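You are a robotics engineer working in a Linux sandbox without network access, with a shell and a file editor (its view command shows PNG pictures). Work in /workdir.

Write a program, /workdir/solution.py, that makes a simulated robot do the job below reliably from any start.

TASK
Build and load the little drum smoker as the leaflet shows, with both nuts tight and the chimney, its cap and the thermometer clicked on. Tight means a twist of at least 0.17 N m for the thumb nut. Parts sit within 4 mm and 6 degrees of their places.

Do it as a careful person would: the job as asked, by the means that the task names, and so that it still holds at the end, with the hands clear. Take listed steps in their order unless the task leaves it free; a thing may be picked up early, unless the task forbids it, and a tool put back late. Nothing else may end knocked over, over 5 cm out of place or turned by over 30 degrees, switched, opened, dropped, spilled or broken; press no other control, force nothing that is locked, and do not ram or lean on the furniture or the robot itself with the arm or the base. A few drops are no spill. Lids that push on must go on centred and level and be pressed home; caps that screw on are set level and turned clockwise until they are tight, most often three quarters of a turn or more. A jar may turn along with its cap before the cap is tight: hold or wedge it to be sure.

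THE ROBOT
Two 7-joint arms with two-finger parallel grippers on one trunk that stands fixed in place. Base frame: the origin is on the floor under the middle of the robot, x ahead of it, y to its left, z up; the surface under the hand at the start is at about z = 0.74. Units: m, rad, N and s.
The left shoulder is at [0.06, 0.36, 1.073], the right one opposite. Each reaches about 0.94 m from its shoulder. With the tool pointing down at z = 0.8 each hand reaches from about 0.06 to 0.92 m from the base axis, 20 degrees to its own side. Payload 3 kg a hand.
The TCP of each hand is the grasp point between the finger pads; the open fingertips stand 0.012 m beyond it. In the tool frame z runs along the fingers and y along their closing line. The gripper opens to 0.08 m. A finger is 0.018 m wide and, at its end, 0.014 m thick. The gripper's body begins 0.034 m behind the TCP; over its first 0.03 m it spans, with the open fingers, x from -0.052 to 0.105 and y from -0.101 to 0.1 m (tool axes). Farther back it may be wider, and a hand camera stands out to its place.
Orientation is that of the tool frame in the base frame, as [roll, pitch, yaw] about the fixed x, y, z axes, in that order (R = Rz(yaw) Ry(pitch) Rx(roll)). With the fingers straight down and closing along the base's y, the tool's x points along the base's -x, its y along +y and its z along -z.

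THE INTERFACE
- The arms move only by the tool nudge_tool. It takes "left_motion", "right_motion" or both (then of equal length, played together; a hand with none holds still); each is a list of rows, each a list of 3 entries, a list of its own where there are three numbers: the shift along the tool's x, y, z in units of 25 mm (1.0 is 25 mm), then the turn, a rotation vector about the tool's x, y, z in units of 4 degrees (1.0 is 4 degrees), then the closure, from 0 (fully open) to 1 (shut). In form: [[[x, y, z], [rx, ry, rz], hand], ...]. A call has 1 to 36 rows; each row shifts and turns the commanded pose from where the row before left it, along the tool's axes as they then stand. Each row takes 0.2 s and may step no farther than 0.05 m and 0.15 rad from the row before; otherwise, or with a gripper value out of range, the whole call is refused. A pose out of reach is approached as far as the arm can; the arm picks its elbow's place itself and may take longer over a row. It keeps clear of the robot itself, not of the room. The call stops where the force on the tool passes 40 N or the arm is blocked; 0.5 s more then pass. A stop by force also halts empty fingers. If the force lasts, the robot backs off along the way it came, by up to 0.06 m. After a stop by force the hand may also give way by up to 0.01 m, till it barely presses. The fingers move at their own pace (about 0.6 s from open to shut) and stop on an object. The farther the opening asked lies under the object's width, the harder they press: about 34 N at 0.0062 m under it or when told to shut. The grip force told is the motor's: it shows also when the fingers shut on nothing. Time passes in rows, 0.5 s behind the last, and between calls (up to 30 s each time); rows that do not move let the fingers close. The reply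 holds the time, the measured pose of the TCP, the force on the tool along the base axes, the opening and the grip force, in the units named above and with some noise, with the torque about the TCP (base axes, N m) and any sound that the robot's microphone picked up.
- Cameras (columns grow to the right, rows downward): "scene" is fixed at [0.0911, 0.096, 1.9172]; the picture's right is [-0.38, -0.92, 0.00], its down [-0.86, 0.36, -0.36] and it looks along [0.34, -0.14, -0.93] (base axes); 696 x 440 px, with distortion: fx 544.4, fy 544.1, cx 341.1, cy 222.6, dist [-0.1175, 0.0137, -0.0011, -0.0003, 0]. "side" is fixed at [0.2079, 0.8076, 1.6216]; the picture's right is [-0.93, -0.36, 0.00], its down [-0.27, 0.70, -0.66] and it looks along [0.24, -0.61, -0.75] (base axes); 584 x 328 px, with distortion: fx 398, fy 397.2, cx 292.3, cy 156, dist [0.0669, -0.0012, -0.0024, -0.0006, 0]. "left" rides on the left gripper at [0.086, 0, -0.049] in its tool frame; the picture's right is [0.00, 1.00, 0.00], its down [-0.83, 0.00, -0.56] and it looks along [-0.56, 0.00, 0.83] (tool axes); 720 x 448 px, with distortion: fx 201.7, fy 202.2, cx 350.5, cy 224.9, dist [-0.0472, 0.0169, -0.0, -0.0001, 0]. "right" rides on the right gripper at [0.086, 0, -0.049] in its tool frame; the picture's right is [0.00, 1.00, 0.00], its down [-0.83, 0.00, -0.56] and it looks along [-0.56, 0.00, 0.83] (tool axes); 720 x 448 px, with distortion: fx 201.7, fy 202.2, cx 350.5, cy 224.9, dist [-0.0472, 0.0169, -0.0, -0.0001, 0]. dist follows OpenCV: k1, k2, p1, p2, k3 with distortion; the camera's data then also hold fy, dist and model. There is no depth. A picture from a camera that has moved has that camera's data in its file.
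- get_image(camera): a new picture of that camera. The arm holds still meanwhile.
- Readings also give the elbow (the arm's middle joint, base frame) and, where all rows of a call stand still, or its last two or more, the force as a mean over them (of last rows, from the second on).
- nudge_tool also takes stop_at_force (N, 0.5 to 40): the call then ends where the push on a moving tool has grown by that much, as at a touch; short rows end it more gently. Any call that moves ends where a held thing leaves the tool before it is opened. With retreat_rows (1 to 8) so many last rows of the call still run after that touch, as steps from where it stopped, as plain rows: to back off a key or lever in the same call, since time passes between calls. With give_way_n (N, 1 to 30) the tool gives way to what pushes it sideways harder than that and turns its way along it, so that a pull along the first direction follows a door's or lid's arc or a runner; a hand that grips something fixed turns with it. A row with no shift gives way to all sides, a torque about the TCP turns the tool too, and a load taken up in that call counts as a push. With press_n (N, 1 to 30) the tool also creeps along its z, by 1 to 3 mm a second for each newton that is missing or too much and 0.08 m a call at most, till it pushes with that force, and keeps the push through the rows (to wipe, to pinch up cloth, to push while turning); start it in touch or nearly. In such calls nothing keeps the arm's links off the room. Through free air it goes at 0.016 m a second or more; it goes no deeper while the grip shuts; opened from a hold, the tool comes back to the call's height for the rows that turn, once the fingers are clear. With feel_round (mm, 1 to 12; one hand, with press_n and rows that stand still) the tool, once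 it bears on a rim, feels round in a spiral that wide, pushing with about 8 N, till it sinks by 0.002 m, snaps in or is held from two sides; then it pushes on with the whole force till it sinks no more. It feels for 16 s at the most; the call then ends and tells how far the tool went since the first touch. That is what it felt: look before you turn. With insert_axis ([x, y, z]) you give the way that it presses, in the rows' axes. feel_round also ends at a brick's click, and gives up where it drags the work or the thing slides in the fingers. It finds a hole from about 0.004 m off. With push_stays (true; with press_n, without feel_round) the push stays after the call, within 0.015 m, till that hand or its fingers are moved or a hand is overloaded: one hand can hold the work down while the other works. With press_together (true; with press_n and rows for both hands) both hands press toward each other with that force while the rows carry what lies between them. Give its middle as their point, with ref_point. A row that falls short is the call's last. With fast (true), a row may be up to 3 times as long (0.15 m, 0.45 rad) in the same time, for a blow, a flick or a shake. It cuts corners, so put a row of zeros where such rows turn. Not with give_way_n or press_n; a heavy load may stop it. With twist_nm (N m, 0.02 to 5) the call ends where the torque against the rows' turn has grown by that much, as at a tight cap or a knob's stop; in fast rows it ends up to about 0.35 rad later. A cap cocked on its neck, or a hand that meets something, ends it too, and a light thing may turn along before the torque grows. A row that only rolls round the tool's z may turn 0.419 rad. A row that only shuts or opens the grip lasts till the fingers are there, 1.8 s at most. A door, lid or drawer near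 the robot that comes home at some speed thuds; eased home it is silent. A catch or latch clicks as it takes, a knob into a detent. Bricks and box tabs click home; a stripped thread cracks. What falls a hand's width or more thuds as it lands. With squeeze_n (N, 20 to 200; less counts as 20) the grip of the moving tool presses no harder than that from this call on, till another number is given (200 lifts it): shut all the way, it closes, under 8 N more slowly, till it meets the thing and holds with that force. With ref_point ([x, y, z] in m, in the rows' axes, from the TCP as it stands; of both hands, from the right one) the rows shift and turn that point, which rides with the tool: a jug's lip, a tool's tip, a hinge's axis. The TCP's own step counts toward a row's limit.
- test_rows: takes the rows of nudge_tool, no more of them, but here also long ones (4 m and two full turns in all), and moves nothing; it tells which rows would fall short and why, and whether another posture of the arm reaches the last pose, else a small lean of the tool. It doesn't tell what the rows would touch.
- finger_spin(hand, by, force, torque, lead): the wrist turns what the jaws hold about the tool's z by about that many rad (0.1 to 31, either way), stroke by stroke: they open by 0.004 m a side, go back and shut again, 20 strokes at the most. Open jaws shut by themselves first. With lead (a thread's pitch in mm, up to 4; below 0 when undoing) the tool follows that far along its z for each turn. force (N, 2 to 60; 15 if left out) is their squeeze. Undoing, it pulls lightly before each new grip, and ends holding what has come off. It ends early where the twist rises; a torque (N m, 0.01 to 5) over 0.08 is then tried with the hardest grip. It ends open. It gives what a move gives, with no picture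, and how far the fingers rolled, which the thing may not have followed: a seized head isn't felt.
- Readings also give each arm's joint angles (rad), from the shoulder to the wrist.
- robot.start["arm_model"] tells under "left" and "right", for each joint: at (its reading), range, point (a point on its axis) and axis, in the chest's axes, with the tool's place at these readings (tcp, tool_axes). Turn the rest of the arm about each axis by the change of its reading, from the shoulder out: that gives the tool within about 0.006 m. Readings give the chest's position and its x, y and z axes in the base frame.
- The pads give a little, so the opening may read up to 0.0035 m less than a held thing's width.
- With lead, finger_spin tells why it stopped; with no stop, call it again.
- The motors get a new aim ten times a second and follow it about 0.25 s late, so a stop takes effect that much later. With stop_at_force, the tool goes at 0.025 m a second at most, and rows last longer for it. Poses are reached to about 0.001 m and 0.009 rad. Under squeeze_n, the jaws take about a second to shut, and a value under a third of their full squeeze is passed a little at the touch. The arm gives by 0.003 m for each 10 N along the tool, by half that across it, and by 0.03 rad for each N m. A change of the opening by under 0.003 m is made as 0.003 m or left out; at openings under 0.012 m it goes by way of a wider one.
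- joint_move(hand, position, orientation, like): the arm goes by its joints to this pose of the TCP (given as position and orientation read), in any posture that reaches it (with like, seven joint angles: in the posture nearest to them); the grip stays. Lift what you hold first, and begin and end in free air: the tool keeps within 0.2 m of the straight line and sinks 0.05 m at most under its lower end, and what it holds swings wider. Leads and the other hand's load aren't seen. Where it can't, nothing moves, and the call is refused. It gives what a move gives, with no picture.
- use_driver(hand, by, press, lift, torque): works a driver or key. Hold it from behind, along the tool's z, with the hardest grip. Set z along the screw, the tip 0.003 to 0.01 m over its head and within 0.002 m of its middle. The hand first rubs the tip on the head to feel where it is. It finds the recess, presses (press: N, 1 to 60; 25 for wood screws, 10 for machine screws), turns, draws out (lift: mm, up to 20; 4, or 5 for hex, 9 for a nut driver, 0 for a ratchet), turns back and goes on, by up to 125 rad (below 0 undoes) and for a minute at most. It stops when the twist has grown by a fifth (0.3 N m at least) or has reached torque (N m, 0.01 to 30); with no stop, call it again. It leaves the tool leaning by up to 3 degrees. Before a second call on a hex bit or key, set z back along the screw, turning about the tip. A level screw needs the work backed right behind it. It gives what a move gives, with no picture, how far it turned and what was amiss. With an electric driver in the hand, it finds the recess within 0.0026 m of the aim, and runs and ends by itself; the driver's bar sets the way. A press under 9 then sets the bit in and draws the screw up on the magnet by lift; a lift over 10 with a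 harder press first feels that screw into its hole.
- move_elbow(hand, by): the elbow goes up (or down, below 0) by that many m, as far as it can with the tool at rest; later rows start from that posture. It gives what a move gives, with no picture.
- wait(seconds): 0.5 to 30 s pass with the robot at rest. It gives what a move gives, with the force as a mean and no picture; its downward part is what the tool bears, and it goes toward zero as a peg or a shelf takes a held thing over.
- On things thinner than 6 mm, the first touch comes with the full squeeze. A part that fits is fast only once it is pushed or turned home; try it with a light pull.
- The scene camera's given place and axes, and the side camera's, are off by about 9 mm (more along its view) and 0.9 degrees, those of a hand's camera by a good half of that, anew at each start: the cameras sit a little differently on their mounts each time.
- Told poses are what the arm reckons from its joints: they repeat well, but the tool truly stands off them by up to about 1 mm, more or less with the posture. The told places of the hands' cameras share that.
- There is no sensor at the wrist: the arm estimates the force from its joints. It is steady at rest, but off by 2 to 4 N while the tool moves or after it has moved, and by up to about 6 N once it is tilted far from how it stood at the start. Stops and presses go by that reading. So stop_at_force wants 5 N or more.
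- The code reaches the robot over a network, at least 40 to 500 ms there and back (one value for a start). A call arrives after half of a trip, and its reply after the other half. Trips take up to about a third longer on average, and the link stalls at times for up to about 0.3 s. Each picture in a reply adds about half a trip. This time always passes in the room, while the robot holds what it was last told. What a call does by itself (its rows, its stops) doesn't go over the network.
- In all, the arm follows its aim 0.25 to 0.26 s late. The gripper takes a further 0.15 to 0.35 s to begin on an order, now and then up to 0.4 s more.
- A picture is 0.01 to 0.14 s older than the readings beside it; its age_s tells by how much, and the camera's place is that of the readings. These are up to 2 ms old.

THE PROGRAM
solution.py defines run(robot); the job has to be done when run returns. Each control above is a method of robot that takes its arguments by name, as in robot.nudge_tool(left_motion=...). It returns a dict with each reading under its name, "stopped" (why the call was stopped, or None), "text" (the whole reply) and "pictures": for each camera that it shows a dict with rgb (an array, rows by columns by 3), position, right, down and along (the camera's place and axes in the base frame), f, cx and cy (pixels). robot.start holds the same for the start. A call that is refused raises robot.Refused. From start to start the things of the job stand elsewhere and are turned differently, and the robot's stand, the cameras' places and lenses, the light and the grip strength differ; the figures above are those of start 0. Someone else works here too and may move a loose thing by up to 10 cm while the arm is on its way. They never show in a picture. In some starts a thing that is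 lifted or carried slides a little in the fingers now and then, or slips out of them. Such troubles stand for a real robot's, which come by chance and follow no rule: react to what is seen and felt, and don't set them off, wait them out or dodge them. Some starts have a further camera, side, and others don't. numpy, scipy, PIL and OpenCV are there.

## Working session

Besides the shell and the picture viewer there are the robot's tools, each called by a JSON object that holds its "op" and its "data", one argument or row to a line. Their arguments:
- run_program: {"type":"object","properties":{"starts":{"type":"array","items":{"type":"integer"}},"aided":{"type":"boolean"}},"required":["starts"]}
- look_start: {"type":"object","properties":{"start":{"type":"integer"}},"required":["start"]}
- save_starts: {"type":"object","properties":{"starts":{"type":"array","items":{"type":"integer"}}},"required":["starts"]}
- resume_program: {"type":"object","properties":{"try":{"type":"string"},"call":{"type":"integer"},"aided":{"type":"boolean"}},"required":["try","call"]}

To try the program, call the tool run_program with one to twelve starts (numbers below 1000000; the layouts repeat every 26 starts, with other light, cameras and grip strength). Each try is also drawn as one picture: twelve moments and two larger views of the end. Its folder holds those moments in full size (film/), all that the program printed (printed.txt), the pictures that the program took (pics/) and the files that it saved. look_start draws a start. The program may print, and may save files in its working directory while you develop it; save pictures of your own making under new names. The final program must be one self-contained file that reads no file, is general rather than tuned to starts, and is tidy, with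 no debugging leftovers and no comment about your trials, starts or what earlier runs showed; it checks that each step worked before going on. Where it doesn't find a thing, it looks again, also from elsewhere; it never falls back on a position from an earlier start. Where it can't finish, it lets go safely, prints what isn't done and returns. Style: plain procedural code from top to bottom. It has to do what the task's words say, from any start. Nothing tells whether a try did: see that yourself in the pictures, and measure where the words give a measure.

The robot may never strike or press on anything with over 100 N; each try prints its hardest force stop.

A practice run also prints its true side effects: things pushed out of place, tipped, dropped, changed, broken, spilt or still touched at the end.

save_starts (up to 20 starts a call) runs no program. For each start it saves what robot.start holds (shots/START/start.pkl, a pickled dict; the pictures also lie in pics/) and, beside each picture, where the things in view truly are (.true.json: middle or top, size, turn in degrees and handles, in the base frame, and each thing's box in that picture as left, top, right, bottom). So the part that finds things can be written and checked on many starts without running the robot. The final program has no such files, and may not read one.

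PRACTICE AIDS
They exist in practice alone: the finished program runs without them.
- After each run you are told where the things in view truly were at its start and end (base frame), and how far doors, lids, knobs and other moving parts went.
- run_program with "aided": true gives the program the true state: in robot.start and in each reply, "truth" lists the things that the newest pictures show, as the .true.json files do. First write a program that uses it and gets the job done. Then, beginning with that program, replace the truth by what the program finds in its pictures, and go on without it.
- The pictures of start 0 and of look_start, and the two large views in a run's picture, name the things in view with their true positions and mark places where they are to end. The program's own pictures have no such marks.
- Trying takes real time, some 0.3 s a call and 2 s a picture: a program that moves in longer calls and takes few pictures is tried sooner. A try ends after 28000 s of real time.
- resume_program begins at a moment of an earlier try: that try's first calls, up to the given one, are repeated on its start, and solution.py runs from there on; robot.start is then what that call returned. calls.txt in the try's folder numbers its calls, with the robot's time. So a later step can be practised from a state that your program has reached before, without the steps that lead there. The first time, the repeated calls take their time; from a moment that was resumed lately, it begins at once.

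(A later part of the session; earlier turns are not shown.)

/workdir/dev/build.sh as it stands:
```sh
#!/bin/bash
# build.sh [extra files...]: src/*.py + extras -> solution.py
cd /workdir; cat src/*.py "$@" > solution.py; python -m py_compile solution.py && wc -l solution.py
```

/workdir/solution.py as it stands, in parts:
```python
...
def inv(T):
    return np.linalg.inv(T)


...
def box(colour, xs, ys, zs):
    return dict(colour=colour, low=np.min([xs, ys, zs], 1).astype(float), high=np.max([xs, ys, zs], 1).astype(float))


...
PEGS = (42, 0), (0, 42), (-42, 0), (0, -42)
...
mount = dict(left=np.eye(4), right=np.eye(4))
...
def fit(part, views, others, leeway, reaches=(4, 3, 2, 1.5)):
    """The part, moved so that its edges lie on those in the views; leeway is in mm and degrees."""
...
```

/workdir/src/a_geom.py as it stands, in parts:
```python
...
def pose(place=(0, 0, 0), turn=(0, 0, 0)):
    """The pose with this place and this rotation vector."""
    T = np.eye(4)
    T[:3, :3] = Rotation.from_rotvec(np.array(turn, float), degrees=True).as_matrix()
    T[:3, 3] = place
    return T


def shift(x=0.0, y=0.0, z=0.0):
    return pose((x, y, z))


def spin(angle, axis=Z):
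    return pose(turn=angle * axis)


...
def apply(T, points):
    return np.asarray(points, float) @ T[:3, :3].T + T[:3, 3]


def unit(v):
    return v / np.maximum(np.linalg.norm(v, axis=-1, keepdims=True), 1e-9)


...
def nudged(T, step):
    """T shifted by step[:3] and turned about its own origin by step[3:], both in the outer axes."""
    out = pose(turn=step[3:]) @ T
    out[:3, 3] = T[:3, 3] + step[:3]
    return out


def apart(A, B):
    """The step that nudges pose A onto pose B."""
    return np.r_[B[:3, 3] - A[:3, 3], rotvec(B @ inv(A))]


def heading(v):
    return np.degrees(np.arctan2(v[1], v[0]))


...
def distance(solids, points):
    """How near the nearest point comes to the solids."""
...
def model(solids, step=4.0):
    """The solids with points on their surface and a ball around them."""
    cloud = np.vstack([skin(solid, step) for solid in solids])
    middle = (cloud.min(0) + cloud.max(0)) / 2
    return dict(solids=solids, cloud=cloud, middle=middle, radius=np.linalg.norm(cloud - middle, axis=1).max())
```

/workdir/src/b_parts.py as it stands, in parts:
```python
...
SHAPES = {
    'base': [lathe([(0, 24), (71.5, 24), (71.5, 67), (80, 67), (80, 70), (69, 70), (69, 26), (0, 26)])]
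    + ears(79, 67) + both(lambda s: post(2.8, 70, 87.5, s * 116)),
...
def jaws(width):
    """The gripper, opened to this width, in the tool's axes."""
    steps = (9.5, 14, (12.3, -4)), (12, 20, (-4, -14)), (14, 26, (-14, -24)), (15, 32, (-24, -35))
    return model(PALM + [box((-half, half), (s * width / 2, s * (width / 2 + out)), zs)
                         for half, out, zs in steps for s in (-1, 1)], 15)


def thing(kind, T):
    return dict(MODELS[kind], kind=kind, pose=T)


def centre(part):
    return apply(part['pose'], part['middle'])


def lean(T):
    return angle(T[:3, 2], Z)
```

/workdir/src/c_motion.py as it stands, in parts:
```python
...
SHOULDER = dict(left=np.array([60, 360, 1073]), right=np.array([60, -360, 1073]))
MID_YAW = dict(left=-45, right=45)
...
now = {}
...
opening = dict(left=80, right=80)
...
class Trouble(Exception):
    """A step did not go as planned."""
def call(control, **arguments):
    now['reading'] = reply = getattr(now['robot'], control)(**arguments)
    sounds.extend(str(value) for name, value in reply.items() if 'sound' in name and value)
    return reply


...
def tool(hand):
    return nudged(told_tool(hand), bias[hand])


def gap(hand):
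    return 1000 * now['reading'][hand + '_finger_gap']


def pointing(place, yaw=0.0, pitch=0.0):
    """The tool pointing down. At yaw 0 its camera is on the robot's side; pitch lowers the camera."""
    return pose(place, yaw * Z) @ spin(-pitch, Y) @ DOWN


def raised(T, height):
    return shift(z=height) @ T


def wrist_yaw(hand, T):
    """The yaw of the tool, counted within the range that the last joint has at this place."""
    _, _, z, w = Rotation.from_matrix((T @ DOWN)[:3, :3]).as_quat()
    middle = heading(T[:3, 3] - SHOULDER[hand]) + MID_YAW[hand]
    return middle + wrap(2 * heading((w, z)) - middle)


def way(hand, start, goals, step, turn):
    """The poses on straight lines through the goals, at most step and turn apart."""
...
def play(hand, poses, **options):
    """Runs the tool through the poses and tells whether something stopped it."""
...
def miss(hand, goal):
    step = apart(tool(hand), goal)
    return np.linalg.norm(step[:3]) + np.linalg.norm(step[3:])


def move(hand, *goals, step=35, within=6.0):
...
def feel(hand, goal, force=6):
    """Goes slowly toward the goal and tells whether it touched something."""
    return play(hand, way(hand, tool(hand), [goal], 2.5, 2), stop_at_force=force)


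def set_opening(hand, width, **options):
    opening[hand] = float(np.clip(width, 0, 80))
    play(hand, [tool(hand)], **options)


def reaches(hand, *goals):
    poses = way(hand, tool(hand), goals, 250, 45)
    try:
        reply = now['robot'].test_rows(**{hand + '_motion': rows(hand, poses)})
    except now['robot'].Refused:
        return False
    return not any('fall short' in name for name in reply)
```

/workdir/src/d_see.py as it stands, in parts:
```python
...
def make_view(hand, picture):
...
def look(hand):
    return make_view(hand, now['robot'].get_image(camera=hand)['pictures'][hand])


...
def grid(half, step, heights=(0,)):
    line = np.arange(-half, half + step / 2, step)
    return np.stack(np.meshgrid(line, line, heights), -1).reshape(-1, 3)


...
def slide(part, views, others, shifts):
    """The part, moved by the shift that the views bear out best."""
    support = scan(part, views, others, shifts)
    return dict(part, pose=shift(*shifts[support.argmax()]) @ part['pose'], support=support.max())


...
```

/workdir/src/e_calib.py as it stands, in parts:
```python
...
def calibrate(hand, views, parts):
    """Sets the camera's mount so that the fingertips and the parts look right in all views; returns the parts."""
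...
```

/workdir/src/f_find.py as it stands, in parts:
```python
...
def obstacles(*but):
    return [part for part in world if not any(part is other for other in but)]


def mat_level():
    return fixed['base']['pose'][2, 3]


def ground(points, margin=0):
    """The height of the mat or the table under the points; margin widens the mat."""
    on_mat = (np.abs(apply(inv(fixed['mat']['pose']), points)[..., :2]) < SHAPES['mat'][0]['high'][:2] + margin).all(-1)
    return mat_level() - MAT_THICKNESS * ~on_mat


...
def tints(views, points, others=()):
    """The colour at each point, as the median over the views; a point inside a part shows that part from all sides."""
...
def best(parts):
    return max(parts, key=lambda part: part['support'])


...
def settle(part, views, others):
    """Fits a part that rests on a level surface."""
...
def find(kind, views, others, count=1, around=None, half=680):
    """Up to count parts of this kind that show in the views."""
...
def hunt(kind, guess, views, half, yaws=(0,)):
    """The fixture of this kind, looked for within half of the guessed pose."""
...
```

```bash
cd /workdir && cat > src/g_plan.py <<'E'


# ---------------------------------------------------------------- planning grips and ways

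def round_grips(height, pitches=(0, 12, -12)):
    return [pointing((0, 0, height + abs(pitch) / 8), 0, pitch) for pitch in pitches]


def slanted_grips(height):
    """Grips that can take a lying cylinder and set it upright."""
    return [pointing((-4.5, 0, height), 0, pitch) for pitch in (40, 45)]


def turns(period):
    return [spin(yaw) for yaw in range(0, 360, period)]


def either_end(length):
    return turns(15) + [shift(z=length) @ spin(180, X) @ turn for turn in turns(15)]


LYING = spin(90, Y)
# Per kind: the width between the jaws, the tool's poses on the part, and the turns that leave the part alike.
GRIPS = dict(
    basket=(36, [spin(45) @ grip for grip in round_grips(17, (0, 8, -8))], turns(90)),
    briquette=(32, round_grips(27) + slanted_grips(30), either_end(34)),
    chunk=(28, round_grips(29) + slanted_grips(32), either_end(38)),
    drum=(2.5, [spin(at) @ pointing((0, 73.75, 106), yaw) for at in (0, -25, 25) for yaw in (0, 180)], turns(180)),
    nut=(24.8, [pointing((-4, 0, 24), 0, 16)], turns(15)),
    rod=(10, [inv(LYING) @ grip for grip in round_grips(3)], [np.eye(4), spin(180, X)]),
    hanger=(14, round_grips(15), turns(180)),
    lid=(26, [turn @ grip for turn in turns(30) for grip in round_grips(57)], turns(360)),
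    thermometer=(35, round_grips(34, (0, 12, -12, 25, 35)), turns(15)),
    chimney=(29, round_grips(37) + slanted_grips(36), either_end(48)),
    cap=(36.4, round_grips(14), turns(15)))
MARGIN = 6
loads = {}


def outline_box(kind):
    cloud = MODELS[kind]['cloud']
    return model([box(*zip(cloud.min(0), cloud.max(0)))], 30)


def clearance(T, width, others, load=None):
    """How near the hand at T, with its load, comes to the ground and to the others; 25 stands for far."""
    least = 25
    bodies = [(jaws(round(width)), T), (WRIST, T)] + ([(outline_box(load['kind']), T @ load['pose'])] if load else [])
    for body, at in bodies:
        points = apply(at, body['cloud'])
        least = min(least, (points[:, 2] - ground(points, 8)).min())
        low, high, back = body['cloud'].min(0) - 25, body['cloud'].max(0) + 25, inv(at)
        for other in others:
            if np.linalg.norm(apply(back, centre(other)) - body['middle']) < other['radius'] + body['radius'] + 25:
                points = apply(back @ other['pose'], other['cloud'])
                least = min(least, distance(body['solids'], points[((points > low) & (points < high)).all(1)]))
    return least


def strain(hand, T):
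    """How awkward a pose is for the arm: stretched, twisted or slanted."""
    flange = T[:3, 3] - 207 * T[:3, 2] - SHOULDER[hand]
    along = flange @ T[:3, 2]
    stretch = np.hypot(along, np.sqrt(flange @ flange - along ** 2) - 88)
    twist = abs(wrist_yaw(hand, T) - heading(T[:3, 3] - SHOULDER[hand]) - MID_YAW[hand])
    slant = 180 - lean(T)
    if stretch > 706 or twist > 140 or slant > 56:
        return np.inf
    return (max(stretch - 620, 300 - stretch, 0) / 50) ** 2 + (twist / 110) ** 2 + slant / 12


def ranked(poses, width, others):
    """For each hand the three best of these tool poses, with their costs."""
    costs = {hand: [] for hand in HANDS}
    for T in poses:
        strains = {hand: max(strain(hand, T), strain(hand, raised(T, 60))) for hand in HANDS}
        if min(strains.values()) < np.inf:
            room = min(clearance(raised(T, height), width, others) for height in (0, 25))
            for hand in HANDS:
                if room > 0.5 and strains[hand] < np.inf:
                    costs[hand].append((strains[hand] + 12 / room, T))
    return {hand: sorted(costs[hand], key=lambda item: item[0])[:3] for hand in HANDS}


def plans(part, goal, others):
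    """Ways to carry the part to the goal in one grip, the best first: hand, tool pose to take it, and to leave it."""
    width, grips, alike = GRIPS[part['kind']]
    found = []
    for grip in grips:
        takes = [part['pose'] @ turn @ grip for turn in alike]
        takes = ranked([T for T in takes if abs(T[2, 1]) < 0.17], width + 2 * MARGIN, others)
        if any(takes.values()):
            leaves = ranked([goal @ turn @ grip for turn in alike], width + MARGIN, others)
            found += [(a + b + abs(wrist_yaw(hand, take) - wrist_yaw(hand, leave)) / 200, hand, grip, take, leave)
                      for hand in HANDS for a, take in takes[hand] for b, leave in leaves[hand]]
    return [plan[1:] for plan in sorted(found, key=lambda plan: plan[0])]


def workable(candidates):
    """The first plan that the arm can follow."""
    for hand, grip, take, leave in candidates[:15]:
        if reaches(hand, raised(take, 60), take, raised(take, 60), raised(leave, 60), leave):
            return hand, grip, take, leave
    return None


def free_spots(part, others):
    """Upright poses on the mat with room around them, those in easy reach of both hands first."""
    places = apply(fixed['mat']['pose'], grid(1, 0.125) * (400, 150, 0))
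    taken = KDTree(np.vstack([apply(other['pose'], other['cloud'])[:, :2] for other in others]))
    size = np.linalg.norm(part['cloud'][:, :2], axis=1).max()
    room = np.minimum(taken.query(places[:, :2])[0] - size, 70)
    far = np.max([np.linalg.norm(places - SHOULDER[hand], axis=1) for hand in HANDS], 0)
    usable = (room > 15) & (ground(places, -size - 5) == mat_level())
    order = np.argsort(np.maximum(far, 720) - 3 * room)
    return [shift(*places[k]) @ spin(heading(part['pose'][:3, 0])) for k in order if usable[k]]


def travel(hand, goal):
    """Goes up, across at the least height that clears everything, and down to the goal."""
    start, load = tool(hand), loads.get(hand)
    for height in max(start[2, 3], goal[2, 3]) + np.arange(0, 300, 15):
        ends = [raised(T, height - T[2, 3]) for T in (start, goal)]
        path = way(hand, ends[0], ends[1:], 25, 10)
        if all(clearance(T, max(opening[hand], gap(hand)), world, load) > 18 for T in path):
            return move(hand, *ends, goal)
    raise Trouble('no clear way')


def park(hand):
    """Takes the hand out of the other's way."""
    goal = pointing((400, 1.25 * SHOULDER[hand][1], 1100))
    if miss(hand, goal) > 20:
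        move(hand, raised(tool(hand), 60))
        travel(hand, goal)


def other_hand(hand):
    return HANDS[hand == 'left']
E
cat > src/i_survey.py <<'E'


# ---------------------------------------------------------------- the survey

LOOSE = dict(drum=1, lid=1, basket=1, rod=2, briquette=4, nut=2, cap=1, chunk=1, chimney=1, thermometer=1)
# Tool poses from the base: ahead, outward, up, yaw toward the outside, pitch.
TOUR = [(-70, 0, 190, 0, 0), (-50, 0, 210, 60, 0), (0, 80, 190, -80, 0), (20, 110, 230, 0, -20), (20, 270, 230, 0, -20),
        (0, 420, 230, -30, -20), (-190, 420, 230, 0, -20), (-190, 260, 230, 0, -20), (-190, 100, 230, 0, -20)]
PARK = {hand: pointing((400, 1.25 * SHOULDER[hand][1], 1100)) for hand in HANDS}
smoker = {}


def survey():
    """Looks over the bench with both hand cameras and fills the world with what stands there."""
    views = [make_view(hand, now['reading']['pictures'][hand]) for hand in HANDS]
    base = best([slide(thing('base', pose(at, -90 * Z)), [view], [], grid(50, 4))
                 for view in views for at in grid(200, 100) + (600, 50, 740 + MAT_THICKNESS)])
    views = {}
    move('left', PARK['left'])
    for hand, side in ('right', -1), ('left', 1):
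        views[hand] = []
        for ahead, out, up, yaw, pitch in TOUR:
            goal = pointing(base['pose'][:3, 3] + (ahead, side * out, up), side * yaw, pitch)
            play(hand, way(hand, tool(hand), [goal], 35, 7))
            views[hand].append(look(hand))
        move(hand, PARK[hand])
        smoker[hand] = calibrate(hand, views[hand], [base])[0]['pose']
    everything = views['left'] + views['right']
    fixed['base'] = base = thing('base', nudged(smoker['left'], apart(smoker['left'], smoker['right']) / 2))
    world.append(base)
    fixed['mat'] = hunt('mat', base['pose'] @ shift(0, -73), everything, 40)
    fixed['mat tint'] = np.median(tints(everything, apply(fixed['mat']['pose'], grid(1, 0.1) * (350, 150, 0))), 0)
    for kind, guess, half, yaws in (('rack', shift(-205, -20), 40, [0]), ('block', shift(-205, -190), 6, [0]),
                                    ('leaflet', shift(30, 155, -7) @ spin(-30, X), 80, range(-18, 19, 3))):
        fixed[kind] = hunt(kind, base['pose'] @ guess, everything, half, yaws)
        world.append(fixed[kind])
    for along in -60, -20, 20, 60:
        world.append(hunt('hanger', fixed['rack']['pose'] @ shift(0, along, 98) @ spin(90), everything, 6))
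    for kind, count in LOOSE.items():
        world.extend(part for part in find(kind, everything, world, count)[:count] if part['support'] > 0.4)
    return views
E
cat > dev/dbg.py <<'E'


# ---------------------------------------------------------------- dev
import pickle, time, os, sys, traceback
np.set_printoptions(precision=1, suppress=True, linewidth=200)
DEV = dict(n=0, log=None)
def log(*a):
    if DEV['log'] is None: DEV['log'] = open('log.txt', 'w')
    print(*a, file=DEV['log'], flush=True)
class Spy:
    def __init__(s, r): s.r = r; s.start = r.start; s.Refused = r.Refused
    def __getattr__(s, name):
        def f(**k):
            out = getattr(s.r, name)(**k); DEV['n'] += 1
            if 'truth' in out: DEV['truth'] = out['truth']
            if name == 'test_rows':
                if any('fall short' in x for x in out): log(DEV['n'], 'test', out['text'][:170])
                return out
            if name == 'get_image': log(DEV['n'], 'pic', k['camera']); return out
            h = k.get('hand') or ('left' if 'left_motion' in k else 'right')
            now['reading'] = out; T = tool(h)
            known = ('clock', 'chest', 'left_', 'right_', 'pictures', 'text', 'stopped', 'truth', 'left joints allow', 'right joints allow')
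            extra = {a: b for a, b in out.items() if not a.startswith(known)}
            opts = {a: b for a, b in k.items() if 'motion' not in a}
            rel = apply(inv(smoker[h]), T[:3, 3]) if h in smoker else T[:3, 3]
            log(DEV['n'], 't%.0f' % out['clock'], h[0], name[:5], len(k.get(h + '_motion', [])), opts or '', rel, 'y%.0f l%.1f' % (wrist_yaw(h, T), 180 - lean(T)),
                'F', np.array(out[h + '_wrist_force']), 'Mz%.2f' % out[h + '_torque'][2], 'gap %.1f/%.0f' % (gap(h), out[h + '_finger_force']), out['stopped'] or '', extra or '')
            return out
        return f
STATE = 'bias opening mount fixed world smoker loads'.split()
def save(name):
    pickle.dump(({k: globals()[k] for k in STATE}, DEV['n']), open(f'state_{name}.pkl', 'wb')); log('## saved', name, 'at call', DEV['n'])
def restore(path):
    st, DEV['n'] = pickle.load(open(path, 'rb'))
    for k, v in st.items():
        globals()[k].clear(); (globals()[k].extend if isinstance(v, list) else globals()[k].update)(v)
def true_near(part):
    c = centre(part); ts = [t for t in DEV.get('truth', []) if part['kind'] in t['name'].split()]
    if not ts: return ''
    t = min(ts, key=lambda t: np.linalg.norm(np.array(t['centre']) * 1000 - c))
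    return 'truth-est %s tilt %s yaw %s' % (np.array(t['centre']) * 1000 - c, t['tilt'], t['yaw'])
def show(part): return '%s %s l%.1f y%.1f s%.2f %s' % (part['kind'], apply(inv(fixed['base']['pose']), part['pose'][:3, 3]), lean(part['pose']), heading(part['pose'][:3, 0]), part.get('support', 0), true_near(part))
def begin(robot, path=None):
    now['robot'] = Spy(robot); now['reading'] = robot.start; DEV['truth'] = robot.start.get('truth', [])
    if path: restore(path)
E
cat > dev/x2.py <<'E'

def run(robot):
    begin(robot)
    t = time.time(); views = survey()
    log('survey', time.time() - t, 'smoker diff', apart(smoker['left'], smoker['right']), fixed['base']['pose'][:3, 3])
    for p in world: log(show(p))
    save('survey')
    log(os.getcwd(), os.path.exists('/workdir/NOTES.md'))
    for h in HANDS:
        m0 = mount[h].copy(); t = time.time()
        parts = calibrate(h, views[h], [p for p in world if p['kind'] in ('base', 'drum', 'lid', 'basket', 'briquette', 'nut', 'rod', 'chunk')])
        log(h, 'recal', apart(m0, mount[h]).round(2).tolist(), apart(smoker[h], parts[0]['pose']).round(2).tolist(), time.time() - t)
E
sed -i "s/^def park(hand):/def park(hand):/" src/g_plan.py; dev/build.sh dev/dbg.py dev/x2.py
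```

```text
1019 solution.py
```

{"op": "run_program", "data": {
  "starts": [0],
  "aided": true
}}

```text
start 0: the program ran to its end; ended at 75 s after 39 calls; force stops 0; side effects: none; picture: runs/012_start0/film.png
truly, at the start (base frame, m): charcoal basket middle [0.438, -0.307, 0.762], turned 93.0 degrees; briquette middle [0.725, -0.139, 0.769], turned -84.0 degrees; briquette middle [0.665, -0.139, 0.769], turned -124.0 degrees; briquette middle [0.551, -0.165, 0.769], turned -143.0 degrees; briquette middle [0.39, -0.141, 0.769], turned -10.0 degrees; hickory chunk middle [0.456, -0.203, 0.771], turned -74.0 degrees; smoker drum middle [0.505, 0.456, 0.812], turned -4.0 degrees; hanging rod middle [0.411, 0.12, 0.767], turned -90.0 degrees; hanging rod middle [0.466, 0.12, 0.767], turned -90.0 degrees; sausage hanger middle [0.537, 0.26, 0.817], turned 0.0 degrees; sausage hanger middle [0.577, 0.26, 0.817], turned 0.0 degrees; sausage hanger middle [0.617, 0.26, 0.817], turned 0.0 degrees; sausage hanger middle [0.657, 0.26, 0.817], turned 0.0 degrees; smoker lid middle [0.707, -0.313, 0.785], turned -146.0 degrees; thumb nut middle [0.373, 0.0, 0.763], turned 140.0 degrees; thumb nut middle [0.472, -0.005, 0.763], turned -90.0 degrees
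truly, at the end (base frame, m): charcoal basket middle [0.438, -0.307, 0.762], turned 93.0 degrees; briquette middle [0.725, -0.139, 0.769], turned -84.0 degrees; briquette middle [0.665, -0.139, 0.769], turned -124.0 degrees; briquette middle [0.551, -0.165, 0.769], turned -143.0 degrees; briquette middle [0.39, -0.141, 0.769], turned -10.0 degrees; hickory chunk middle [0.456, -0.203, 0.771], turned -74.0 degrees; smoker drum middle [0.505, 0.456, 0.812], turned -4.0 degrees; hanging rod middle [0.411, 0.12, 0.767], turned -90.0 degrees; hanging rod middle [0.466, 0.12, 0.767], turned -90.0 degrees; sausage hanger middle [0.537, 0.26, 0.817], turned 0.0 degrees; sausage hanger middle [0.577, 0.26, 0.817], turned 0.0 degrees; sausage hanger middle [0.617, 0.26, 0.817], turned 0.0 degrees; sausage hanger middle [0.657, 0.26, 0.817], turned 0.0 degrees; smoker lid middle [0.707, -0.313, 0.785], turned -146.0 degrees; thumb nut middle [0.373, 0.0, 0.763], turned 140.0 degrees; thumb nut middle [0.472, -0.005, 0.763], turned -90.0 degrees
```

```bash
cd /workdir && ls runs/012_start0; tail -32 runs/012_start0/log.txt
```

```text
calls.txt
film
film.png
log.txt
pics
printed.txt
solution.py
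state_survey.pkl
36 pic left
37 t71 l nudge 5  [431.2 152.5 982.9] y-0 l19.9 F [-0.7 -0.7  0.3] Mz0.03 gap 80.0/0  
38 pic left
39 t75 l nudge 10  [ 399.4  450.7 1098.7] y0 l0.2 F [ 1.  -0.5  0.3] Mz0.07 gap 80.0/0  
survey 143.92073678970337 smoker diff [0.1 0.4 0.1 0.2 0.1 0.1] [616.2  55.2 751.9]
base [0. 0. 0.] l0.0 y-89.9 s0.00 
rack [-205.1  -20.1    0.5] l0.1 y-90.0 s0.45 
block [-205.2 -189.8    0.7] l0.0 y-89.7 s0.65 
leaflet [ 16.4 155.5  -7.1] l30.0 y-92.9 s0.74 
hanger [-205.   -79.7   99.6] l0.1 y-0.9 s0.68 truth-est [ 0.7 -0.2 -1. ] tilt 0 yaw 0.0
hanger [-204.8  -39.6   99.4] l0.2 y0.1 s0.67 truth-est [ 0.6 -0.1 -0.7] tilt 0 yaw 0.0
hanger [-205.     0.6   99.2] l0.2 y0.0 s0.64 truth-est [ 0.5 -0.2 -0.6] tilt 0 yaw 0.0
hanger [-205.    40.6   99.1] l0.1 y0.1 s0.60 truth-est [ 0.5 -0.3 -0.5] tilt 0 yaw 0.0
drum [-401.1 -111.7    0.8] l0.2 y176.3 s0.77 truth-est [ 0.8 -0.1 -0.5] tilt 0 yaw -4.0
lid [368.3  90.3  -0.9] l0.5 y-145.9 s0.74 truth-est [-0.1 -0.1  0.9] tilt 0 yaw -146.0
basket [ 362.  -178.9   -0.2] l0.1 y3.0 s0.66 truth-est [ 0.4 -0.1 -0.3] tilt 0 yaw 93.0
rod [ -65.  -205.5   14.5] l90.0 y-90.0 s0.71 truth-est [ 0.5 -0.1  0.7] tilt 9 yaw -90.0
rod [ -65.9 -150.5   16.2] l90.0 y90.1 s0.60 truth-est [ 0.4 -1.  -1. ] tilt 9 yaw -90.0
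briquette [ 196.1 -227.     0.5] l0.0 y-89.9 s0.96 truth-est [ 0.6  0.  -0.4] tilt 0 yaw -10.0
briquette [220.1 -65.9  -0.4] l0.0 y-89.9 s0.94 truth-est [ 0.6 -0.1  0.4] tilt 0 yaw -143.0
briquette [193.9  48.1  -0.4] l0.0 y-89.9 s0.91 truth-est [ 0.5 -0.4  0.5] tilt 0 yaw -124.0
briquette [193.8 108.8  -0.6] l1.6 y-89.9 s0.83 truth-est [ 0.4 -0.3  0.6] tilt 0 yaw -84.0
nut [  59.8 -144.9   -0.8] l0.0 y-89.9 s0.80 truth-est [ 0.7 -0.3  1.2] tilt 0 yaw -90.0
nut [  54.6 -244.5   -0.8] l0.3 y-89.9 s0.67 truth-est [ 1.3 -0.4  1.3] tilt 0 yaw 140.0
cap [ 129.8 -131.9    1.2] l0.0 y-89.9 s0.89 
chunk [ 257.9 -160.9   -0.6] l0.0 y-89.9 s0.83 truth-est [ 0.5 -0.2  0.7] tilt 0 yaw -74.0
chimney [ 277.3 -254.9   14.5] l90.0 y-118.1 s0.70 
thermometer [-242.4 -157.8    0.5] l0.0 y-89.9 s0.87 
## saved survey at call 39
/workdir/runs/012_start0 True
left recal [0.4, 0.21, -0.18, -0.01, -0.08, 0.01] [-0.04, 0.17, 0.25, 0.05, -0.04, -0.03] 2.036836624145508
right recal [0.05, 0.02, -0.01, -0.0, -0.01, -0.02] [-0.08, 0.05, 0.09, 0.01, 0.02, 0.01] 2.334641456604004
```

```bash
cd /workdir && python - <<'E'
import re
s=open('src/g_plan.py').read()
s=s.replace('''    """Ways to carry the part to the goal in one grip, the best first: hand, tool pose to take it, and to leave it."""''','''    """Ways to carry the part to the goal in one grip, the best first: hand, grip, tool poses to take and leave it."""''')
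s=s.replace('''    goal = pointing((400, 1.25 * SHOULDER[hand][1], 1100))
    if miss(hand, goal) > 20:
        move(hand, raised(tool(hand), 60))
        travel(hand, goal)
''','''    if miss(hand, PARK[hand]) > 20:
        travel(hand, PARK[hand])
''').replace("MARGIN = 6\n","MARGIN = 6\nPARK = {hand: pointing((400, 1.25 * SHOULDER[hand][1], 1100)) for hand in HANDS}\n")
open('src/g_plan.py','w').write(s)
s=open('src/i_survey.py').read()
s=s.replace("PARK = {hand: pointing((400, 1.25 * SHOULDER[hand][1], 1100)) for hand in HANDS}\n","")
open('src/i_survey.py','w').write(s)
E
cat > src/h_handle.py <<'E'


# ---------------------------------------------------------------- taking and setting down

def forget(part):
    world[:] = obstacles(part)


def carried(hand):
    return dict(loads[hand], pose=tool(hand) @ loads[hand]['pose'])


def take(hand, part, grip, T):
    """Grips the part with the tool at about T and lifts it."""
    kind, others = part['kind'], obstacles(part)
    width = GRIPS[kind][0]
    park(other_hand(hand))
    opening[hand] = width + 2 * MARGIN
    travel(hand, raised(T, 60))
    views = [look(hand)]
    seen = settle(slide(thing(kind, T @ inv(grip)), views, others, grid(6, 1.5)), views, others)
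    log('above', show(seen), apart(T @ inv(grip), seen['pose']))
    if seen['support'] < 0.35:
        raise Trouble(f'the {kind} is not where it was')
    if feel(hand, seen['pose'] @ grip, 8):
        raise Trouble(f'the fingers met something beside the {kind}')
    views.append(look(hand))
    before = seen['pose']
    seen = settle(seen, views, others)
    log('at', show(seen), apart(before, seen['pose']))
    set_opening(hand, 0)
    if not -4.5 < gap(hand) - width < 3:
        raise Trouble(f'the jaws missed the {kind}')
    held = inv(tool(hand)) @ seen['pose']
    loads[hand] = thing(kind, shift(y=-(held @ grip)[1, 3]) @ held)
    forget(part)
    move(hand, raised(tool(hand), 60), step=15)


def check_load(hand, view):
    """Measures how the load sits in the fingers."""
    load, local = loads[hand], [dict(view, tool=np.eye(4))]
    shifts = np.array([(x, 0, z) for x in np.arange(-6, 6.1, 1) for z in np.arange(-4, 14, 1)])
    found = fit(slide(load, local, [], shifts), local, [], (2, 0.5, 2, 2, 5, 2), (3, 2, 2, 1.5))
    log('load', apart(load['pose'], found['pose']), '%.2f' % found['support'], 'in hand', found['pose'][:3, 3], 'was', show(carried(hand)))
    loads[hand] = found
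    log('   now', show(carried(hand)))


def release(hand):
    part = carried(hand)
    set_opening(hand, GRIPS[part['kind']][0] + MARGIN + 2)
    del loads[hand]
    world.append(part)
    move(hand, raised(tool(hand), 25), step=8)
    move(hand, raised(tool(hand), 40))
    return part
E
cat > dev/x3.py <<'E'

def part_of(kind, k=0): return [p for p in world if p['kind'] == kind and not p.get('home')][k]
def put(part, host, offset, depth):
    goal = host['pose'] @ offset
    t = time.time(); cands = plans(part, goal, obstacles(part)); log('plans', len(cands), time.time() - t)
    hand, grip, T, leave = workable(cands)
    offset = inv(host['pose']) @ leave @ inv(grip)
    take(hand, part, grip, T)
    call('wait', seconds=0.5)
    travel(hand, raised(leave, depth + 12))
    view = look(hand)
    check_load(hand, view)
    h2 = fit(host, [view], obstacles(host) + [carried(hand)], (1, 1, 1, 0.1, 0.1, 0.3), (3, 2, 1.5))
    log('host', apart(host['pose'], h2['pose']), h2['support'])
    T = h2['pose'] @ offset @ inv(loads[hand]['pose'])
    move(hand, raised(T, depth + 3), step=5, within=0.8)
    touched = feel(hand, raised(T, -3))
    log('down', touched, apart(T, tool(hand)))
    if tool(hand)[2, 3] - T[2, 3] > 1.5:
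        play(hand, [tool(hand)] * 2, press_n=8, feel_round=5, insert_axis=(-tool(hand)[2, :3]).tolist())
        log('round', apart(T, tool(hand)), now['reading']['text'][-300:])
    part = release(hand)
    views = [look(hand)]
    p2 = fit(part, views, obstacles(part), (2, 2, 1, 2, 2, 2), (3, 2, 1.5))
    log('set', show(p2), apart(h2['pose'] @ offset, p2['pose']))
    part.update(p2, home=True)
    return part

def run(robot):
    begin(robot, '/workdir/runs/012_start0/state_survey.pkl')
    base = world[0]
    basket = put(part_of('basket'), base, shift(z=26), 46); save('basket')
    put(part_of('chunk'), basket, shift(z=3), 10); save('chunk')
    for x, y in PEGS:
        put(part_of('briquette'), basket, shift(x, y, 3), 20)
    save('briquettes')
    drum = put(part_of('drum'), base, shift(z=70), 19); save('drum')
E
dev/build.sh dev/dbg.py dev/x3.py
```

```text
1099 solution.py
```

{"op": "resume_program", "data": {
  "try": "012_start0",
  "call": 39,
  "aided": true
}}

```text
start 0: the program crashed; ended at 138 s after 21 calls; force stops 0; side effects: none; picture: runs/013_start0/film.png
truly, at the start (base frame, m): charcoal basket middle [0.438, -0.307, 0.762], turned 93.0 degrees; briquette middle [0.725, -0.139, 0.769], turned -84.0 degrees; briquette middle [0.665, -0.139, 0.769], turned -124.0 degrees; briquette middle [0.551, -0.165, 0.769], turned -143.0 degrees; briquette middle [0.39, -0.141, 0.769], turned -10.0 degrees; hickory chunk middle [0.456, -0.203, 0.771], turned -74.0 degrees; smoker drum middle [0.505, 0.456, 0.812], turned -4.0 degrees; hanging rod middle [0.411, 0.12, 0.767], turned -90.0 degrees; hanging rod middle [0.466, 0.12, 0.767], turned -90.0 degrees; sausage hanger middle [0.537, 0.26, 0.817], turned 0.0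 degrees; sausage hanger middle [0.577, 0.26, 0.817], turned 0.0 degrees; sausage hanger middle [0.617, 0.26, 0.817], turned 0.0 degrees; sausage hanger middle [0.657, 0.26, 0.817], turned 0.0 degrees; smoker lid middle [0.707, -0.313, 0.785], turned -146.0 degrees; thumb nut middle [0.373, 0.0, 0.763], turned 140.0 degrees; thumb nut middle [0.472, -0.005, 0.763], turned -90.0 degrees
truly, at the end (base frame, m): charcoal basket middle [0.616, 0.053, 0.79], turned 92.0 degrees; briquette middle [0.725, -0.139, 0.769], turned -84.0 degrees; briquette middle [0.665, -0.139, 0.769], turned -124.0 degrees; briquette middle [0.551, -0.165, 0.769], turned -143.0 degrees; briquette middle [0.39, -0.141, 0.769], turned -10.0 degrees; hickory chunk middle [0.453, -0.29, 0.771], turned -70.0 degrees; smoker drum middle [0.505, 0.456, 0.812], turned -4.0 degrees; hanging rod middle [0.411, 0.12, 0.767], turned -90.0 degrees; hanging rod middle [0.466, 0.12, 0.767], turned -90.0 degrees; sausage hanger middle [0.537, 0.26, 0.817], turned 0.0 degrees; sausage hanger middle [0.577, 0.26, 0.817], turned 0.0 degrees; sausage hanger middle [0.617, 0.26, 0.817], turned 0.0 degrees; sausage hanger middle [0.657, 0.26, 0.817], turned 0.0 degrees; smoker lid middle [0.707, -0.313, 0.785], turned -146.0 degrees; thumb nut middle [0.373, 0.0, 0.763], turned 140.0 degrees; thumb nut middle [0.472, -0.005, 0.763], turned -90.0 degrees
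Traceback (most recent call last):
  File "solution.py", line 1095, in run
    put(part_of('chunk'), basket, shift(z=3), 10); save('chunk')
    ~~~^^^^^^^^^^^^^^^^^^^^^^^^^^^^^^^^^^^^^^^^^^
  File "solution.py", line 1070, in put
    take(hand, part, grip, T)
    ~~~~^^^^^^^^^^^^^^^^^^^^^
  File "solution.py", line 944, in take
    raise Trouble(f'the {kind} is not where it was')
<run_path>.Trouble: the chunk is not where it was
```

```bash
cd /workdir && cat runs/013_start0/log.txt; ls runs/013_start0/pics; cat runs/013_start0/calls.txt | tail -22 | tr '\n' ';'
```

```text
plans 48 0.2619900703430176
41 t81 r nudge 16  [ 363.  -178.5   76.5] y48 l0.2 F [-0.2 -0.1 -1. ] Mz0.06 gap 48.0/0  
42 pic right
above basket [ 361.8 -178.3    0.3] l0.2 y3.1 s0.72 truth-est [-0.2 -0.3 -0.7] tilt 0 yaw 93.0 [ 0.6  0.2  0.4 -0.1  0.   0. ]
43 t88 r nudge 24 {'stop_at_force': 8} [ 363.3 -178.5   16.2] y48 l0.4 F [-0.1  0.1 -0.5] Mz0.17 gap 48.0/0  
44 pic right
at basket [ 361.6 -178.2    0.2] l0.2 y3.0 s0.69 truth-est [-0.3 -0.5 -0.7] tilt 0 yaw 93.0 [ 0.1  0.2 -0.  -0.1 -0.  -0.1]
45 t90 r nudge 1  [ 363.4 -178.5   16.3] y48 l0.2 F [ 0.  -0.5 -0.5] Mz0.07 gap 36.7/34  
46 t92 r nudge 5  [ 362.6 -179.1   76.1] y48 l0.2 F [ 0.4  1.3 -2.4] Mz-0.10 gap 36.7/34  
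47 t94 r wait 0 {'seconds': 0.5} [ 362.6 -179.1   76.4] y48 l0.2 F [ 0.4  1.4 -2.3] Mz-0.14 gap 36.7/34  
48 t98 r nudge 15  [  0.5   0.4 101.2] y45 l0.2 F [-1.2 -0.8 -3.7] Mz-0.06 gap 36.7/34  
49 pic right
load [-0.1  0.  -0.   0.1 -0.2  0.1] 0.68 in hand [-1.3  0.1 15.6] was basket [ 0.1  1.2 85.6] l0.6 y-0.4 s0.00 truth-est [ 0.6 -0.2 -0. ] tilt 0 yaw 90.0
   now basket [-0.1  1.2 85.6] l0.4 y-0.5 s0.68 truth-est [ 0.6 -0.3 -0. ] tilt 0 yaw 90.0
host [ 0.5  0.7  0.2 -0.   0.  -0. ] 0.6278939385408728
50 t100 r nudge 3  [ 0.3  0.2 90.6] y45 l0.2 F [-0.5 -0.6 -2.2] Mz0.03 gap 36.7/34  
51 t106 r nudge 21 {'stop_at_force': 6} [-0.   0.2 43.8] y45 l0.2 F [-1.5  0.3 -2.1] Mz0.06 gap 36.7/34 stopped in row 21 (right hand): the force on the tool changed by as much as was asked; the commanded pose now lies on the row's line, as far along as the tool got 
down True [ 0.6  0.4  2.1 -0.   0.  -0. ]
52 t123 r nudge 2 {'press_n': 8, 'feel_round': 5, 'insert_axis': [-0.0016206486156027447, 0.0020598328677631414, 0.9999965652874122]} [ 3.8 -0.7 43.5] y47 l0.1 F [-2.4  0.2  7.3] Mz0.03 gap 36.7/34  {'the right tool went since the first touch': [-0.0009, -0.0034, -0.0003]}
round [-0.3 -3.4  1.8  0.2  0.1  1.5]  0.744, -0.075]
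right_elbow: [0.305, -0.2119, 1.2298]
right joints allow a turn about the tool's z of: [2.618, -4.014]
the right tool went since the first touch: [-0.0009, -0.0034, -0.0003]
chest position: [-0.0002, -0.0, 1.0731]
chest axes: [[1.0, 0.0, 0.0002], [0.0, 1.0, 0.0], [-0.0002, 0.0, 1.0]]
53 t126 r nudge 1  [ 4.2 -0.7 43.5] y47 l0.1 F [ 0.3  1.4 -0.6] Mz-0.05 gap 43.7/0  
54 t128 r nudge 4  [ 3.7 -0.4 65.5] y47 l0.1 F [-0.9  0.4 -1.4] Mz-0.28 gap 43.7/0  
55 t130 r nudge 2  [  4.1  -0.8 105.3] y47 l0.1 F [-0.3  0.4  0.1] Mz-0.21 gap 43.7/0  
56 pic right
set basket [ 2.2 -0.3 28.4] l0.2 y1.9 s0.65 truth-est [ 0.1 -0.1 -0.8] tilt 0 yaw 92.0 [-0.8 -2.9  2.3 -0.1  0.2  1.9]
## saved basket at call 56
plans 72 2.567824363708496
57 test left hand would fall short: row 2, 3, 4, 5, 6, 7, 8 (row 2: the arm would meet the other arm; short by 0.125 m and 0.279 rad; no clear posture reaches the last pose from 
59 t137 r nudge 11  [ 258.8 -160.5   87.5] y60 l0.1 F [-0.4 -0.2 -0.8] Mz0.19 gap 39.8/0  
60 pic right
above chunk [ 263.9 -166.9   -0.6] l0.0 y60.1 s-0.00 truth-est [  3.5 -81.2   0.7] tilt 0 yaw -70.0 [-6. -6.  0.  0.  0.  0.]
054_right.json
054_right.png
057_right.json
057_right.png
063_right.json
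063_right.png
074_right.json
074_right.png
079_right.json
079_right.png
39 75.0 s nudge_tool;40 75.7 s test_rows;41 81.0 s nudge_tool;42 81.4 s get_image;43 87.5 s nudge_tool;44 87.9 s get_image;45 90.4 s nudge_tool;46 92.3 s nudge_tool;47 93.7 s wait;48 97.8 s nudge_tool;49 98.3 s get_image;50 100.1 s nudge_tool;51 105.5 s nudge_tool;52 123.0 s nudge_tool;53 126.3 s nudge_tool;54 128.1 s nudge_tool;55 129.5 s nudge_tool;56 129.9 s get_image;57 133.2 s test_rows;58 133.6 s test_rows;59 136.9 s nudge_tool;60 137.4 s get_image;
```

```bash
cd /workdir && python - <<'E'
s=open('src/b_parts.py').read()
s=s.replace("(69, 26), (0, 26)","(69, 28), (0, 28)")
open('src/b_parts.py','w').write(s)
s=open('src/g_plan.py').read()
s=s.replace('''    for hand, grip, take, leave in candidates[:15]:
''','''    for hand, grip, take, leave in candidates[:15]:
        park(other_hand(hand))
''')
s+='''

def views_of(place, height=130, yaws=(-60, 0, 60)):
    """Pictures of a place from several sides, taken by the nearer hand."""
    hand = min(HANDS, key=lambda hand: np.linalg.norm(place - SHOULDER[hand]))
    park(other_hand(hand))
    opening[hand] = 80
    away, views = (place - SHOULDER[hand]) * (1, 1, 0), []
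    over = place + height * Z + unit(away) * (np.clip(np.linalg.norm(away), 330, 720) - np.linalg.norm(away))
    for yaw in yaws:
        T = pointing(over, heading(away) + yaw + MID_YAW[hand] / 2, -12)
        while clearance(T, 80, world) < 20:
            T = raised(T, 15)
        travel(hand, T)
        views.append(look(hand))
    return views
'''
open('src/g_plan.py','w').write(s)
s=open('src/h_handle.py').read()
s=s.replace("    park(other_hand(hand))\n","")
open('src/h_handle.py','w').write(s)
s=open('dev/x3.py').read()
s=s.replace('''    take(hand, part, grip, T)
''','''    try:
        take(hand, part, grip, T)
    except Trouble as e:
        log('trouble', e); forget(part)
        part = find(part['kind'], views_of(centre(part)), world, 1, centre(part), 130)[0]; world.append(part); log('refound', show(part))
        return put(part, host, offset, depth)
''').replace("z=26","z=28").replace("    offset = inv(host['pose']) @ leave @ inv(grip)\n","").replace("    call('wait', seconds=0.5)\n","    offset = inv(host['pose']) @ leave @ inv(grip)\n").replace(", now['reading']['text'][-300:]","")
open('dev/x3.py','w').write(s)
E
dev/build.sh dev/dbg.py dev/x3.py
```

```text
1119 solution.py
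```

{"op": "resume_program", "data": {
  "try": "012_start0",
  "call": 39,
  "aided": true
}}

```text
start 0: the program ran to its end; ended at 381 s after 137 calls; force stops 0; side effects: none; picture: runs/014_start0/film.png
truly, at the start (base frame, m): charcoal basket middle [0.438, -0.307, 0.762], turned 93.0 degrees; briquette middle [0.725, -0.139, 0.769], turned -84.0 degrees; briquette middle [0.665, -0.139, 0.769], turned -124.0 degrees; briquette middle [0.551, -0.165, 0.769], turned -143.0 degrees; briquette middle [0.39, -0.141, 0.769], turned -10.0 degrees; hickory chunk middle [0.456, -0.203, 0.771], turned -74.0 degrees; smoker drum middle [0.505, 0.456, 0.812], turned -4.0 degrees; hanging rod middle [0.411, 0.12, 0.767], turned -90.0 degrees; hanging rod middle [0.466, 0.12, 0.767], turned -90.0 degrees; sausage hanger middle [0.537, 0.26, 0.817], turned 0.0 degrees; sausage hanger middle [0.577, 0.26, 0.817], turned 0.0 degrees; sausage hanger middle [0.617, 0.26, 0.817], turned 0.0 degrees; sausage hanger middle [0.657, 0.26, 0.817], turned 0.0 degrees; smoker lid middle [0.707, -0.313, 0.785], turned -146.0 degrees; thumb nut middle [0.373, 0.0, 0.763], turned 140.0 degrees; thumb nut middle [0.472, -0.005, 0.763], turned -90.0 degrees
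truly, at the end (base frame, m): charcoal basket middle [0.617, 0.055, 0.79], turned 91.0 degrees; briquette middle [0.618, 0.012, 0.8], turned -25.0 degrees; briquette middle [0.575, 0.055, 0.8], turned -109.0 degrees; briquette middle [0.617, 0.099, 0.8], turned -143.0 degrees; briquette middle [0.659, 0.055, 0.8], turned 81.0 degrees; hickory chunk middle [0.617, 0.054, 0.802], turned -75.0 degrees; smoker drum middle [0.617, 0.055, 0.882], turned -90.0 degrees; hanging rod middle [0.411, 0.12, 0.767], turned -90.0 degrees; hanging rod middle [0.466, 0.12, 0.767], turned -90.0 degrees; sausage hanger middle [0.537, 0.26, 0.817], turned 0.0 degrees; sausage hanger middle [0.577, 0.26, 0.817], turned 0.0 degrees; sausage hanger middle [0.617, 0.26, 0.817], turned 0.0 degrees; sausage hanger middle [0.657, 0.26, 0.817], turned 0.0 degrees; smoker lid middle [0.707, -0.313, 0.785], turned -146.0 degrees; thumb nut middle [0.373, 0.0, 0.763], turned 140.0 degrees; thumb nut middle [0.472, -0.005, 0.763], turned -90.0 degrees
```

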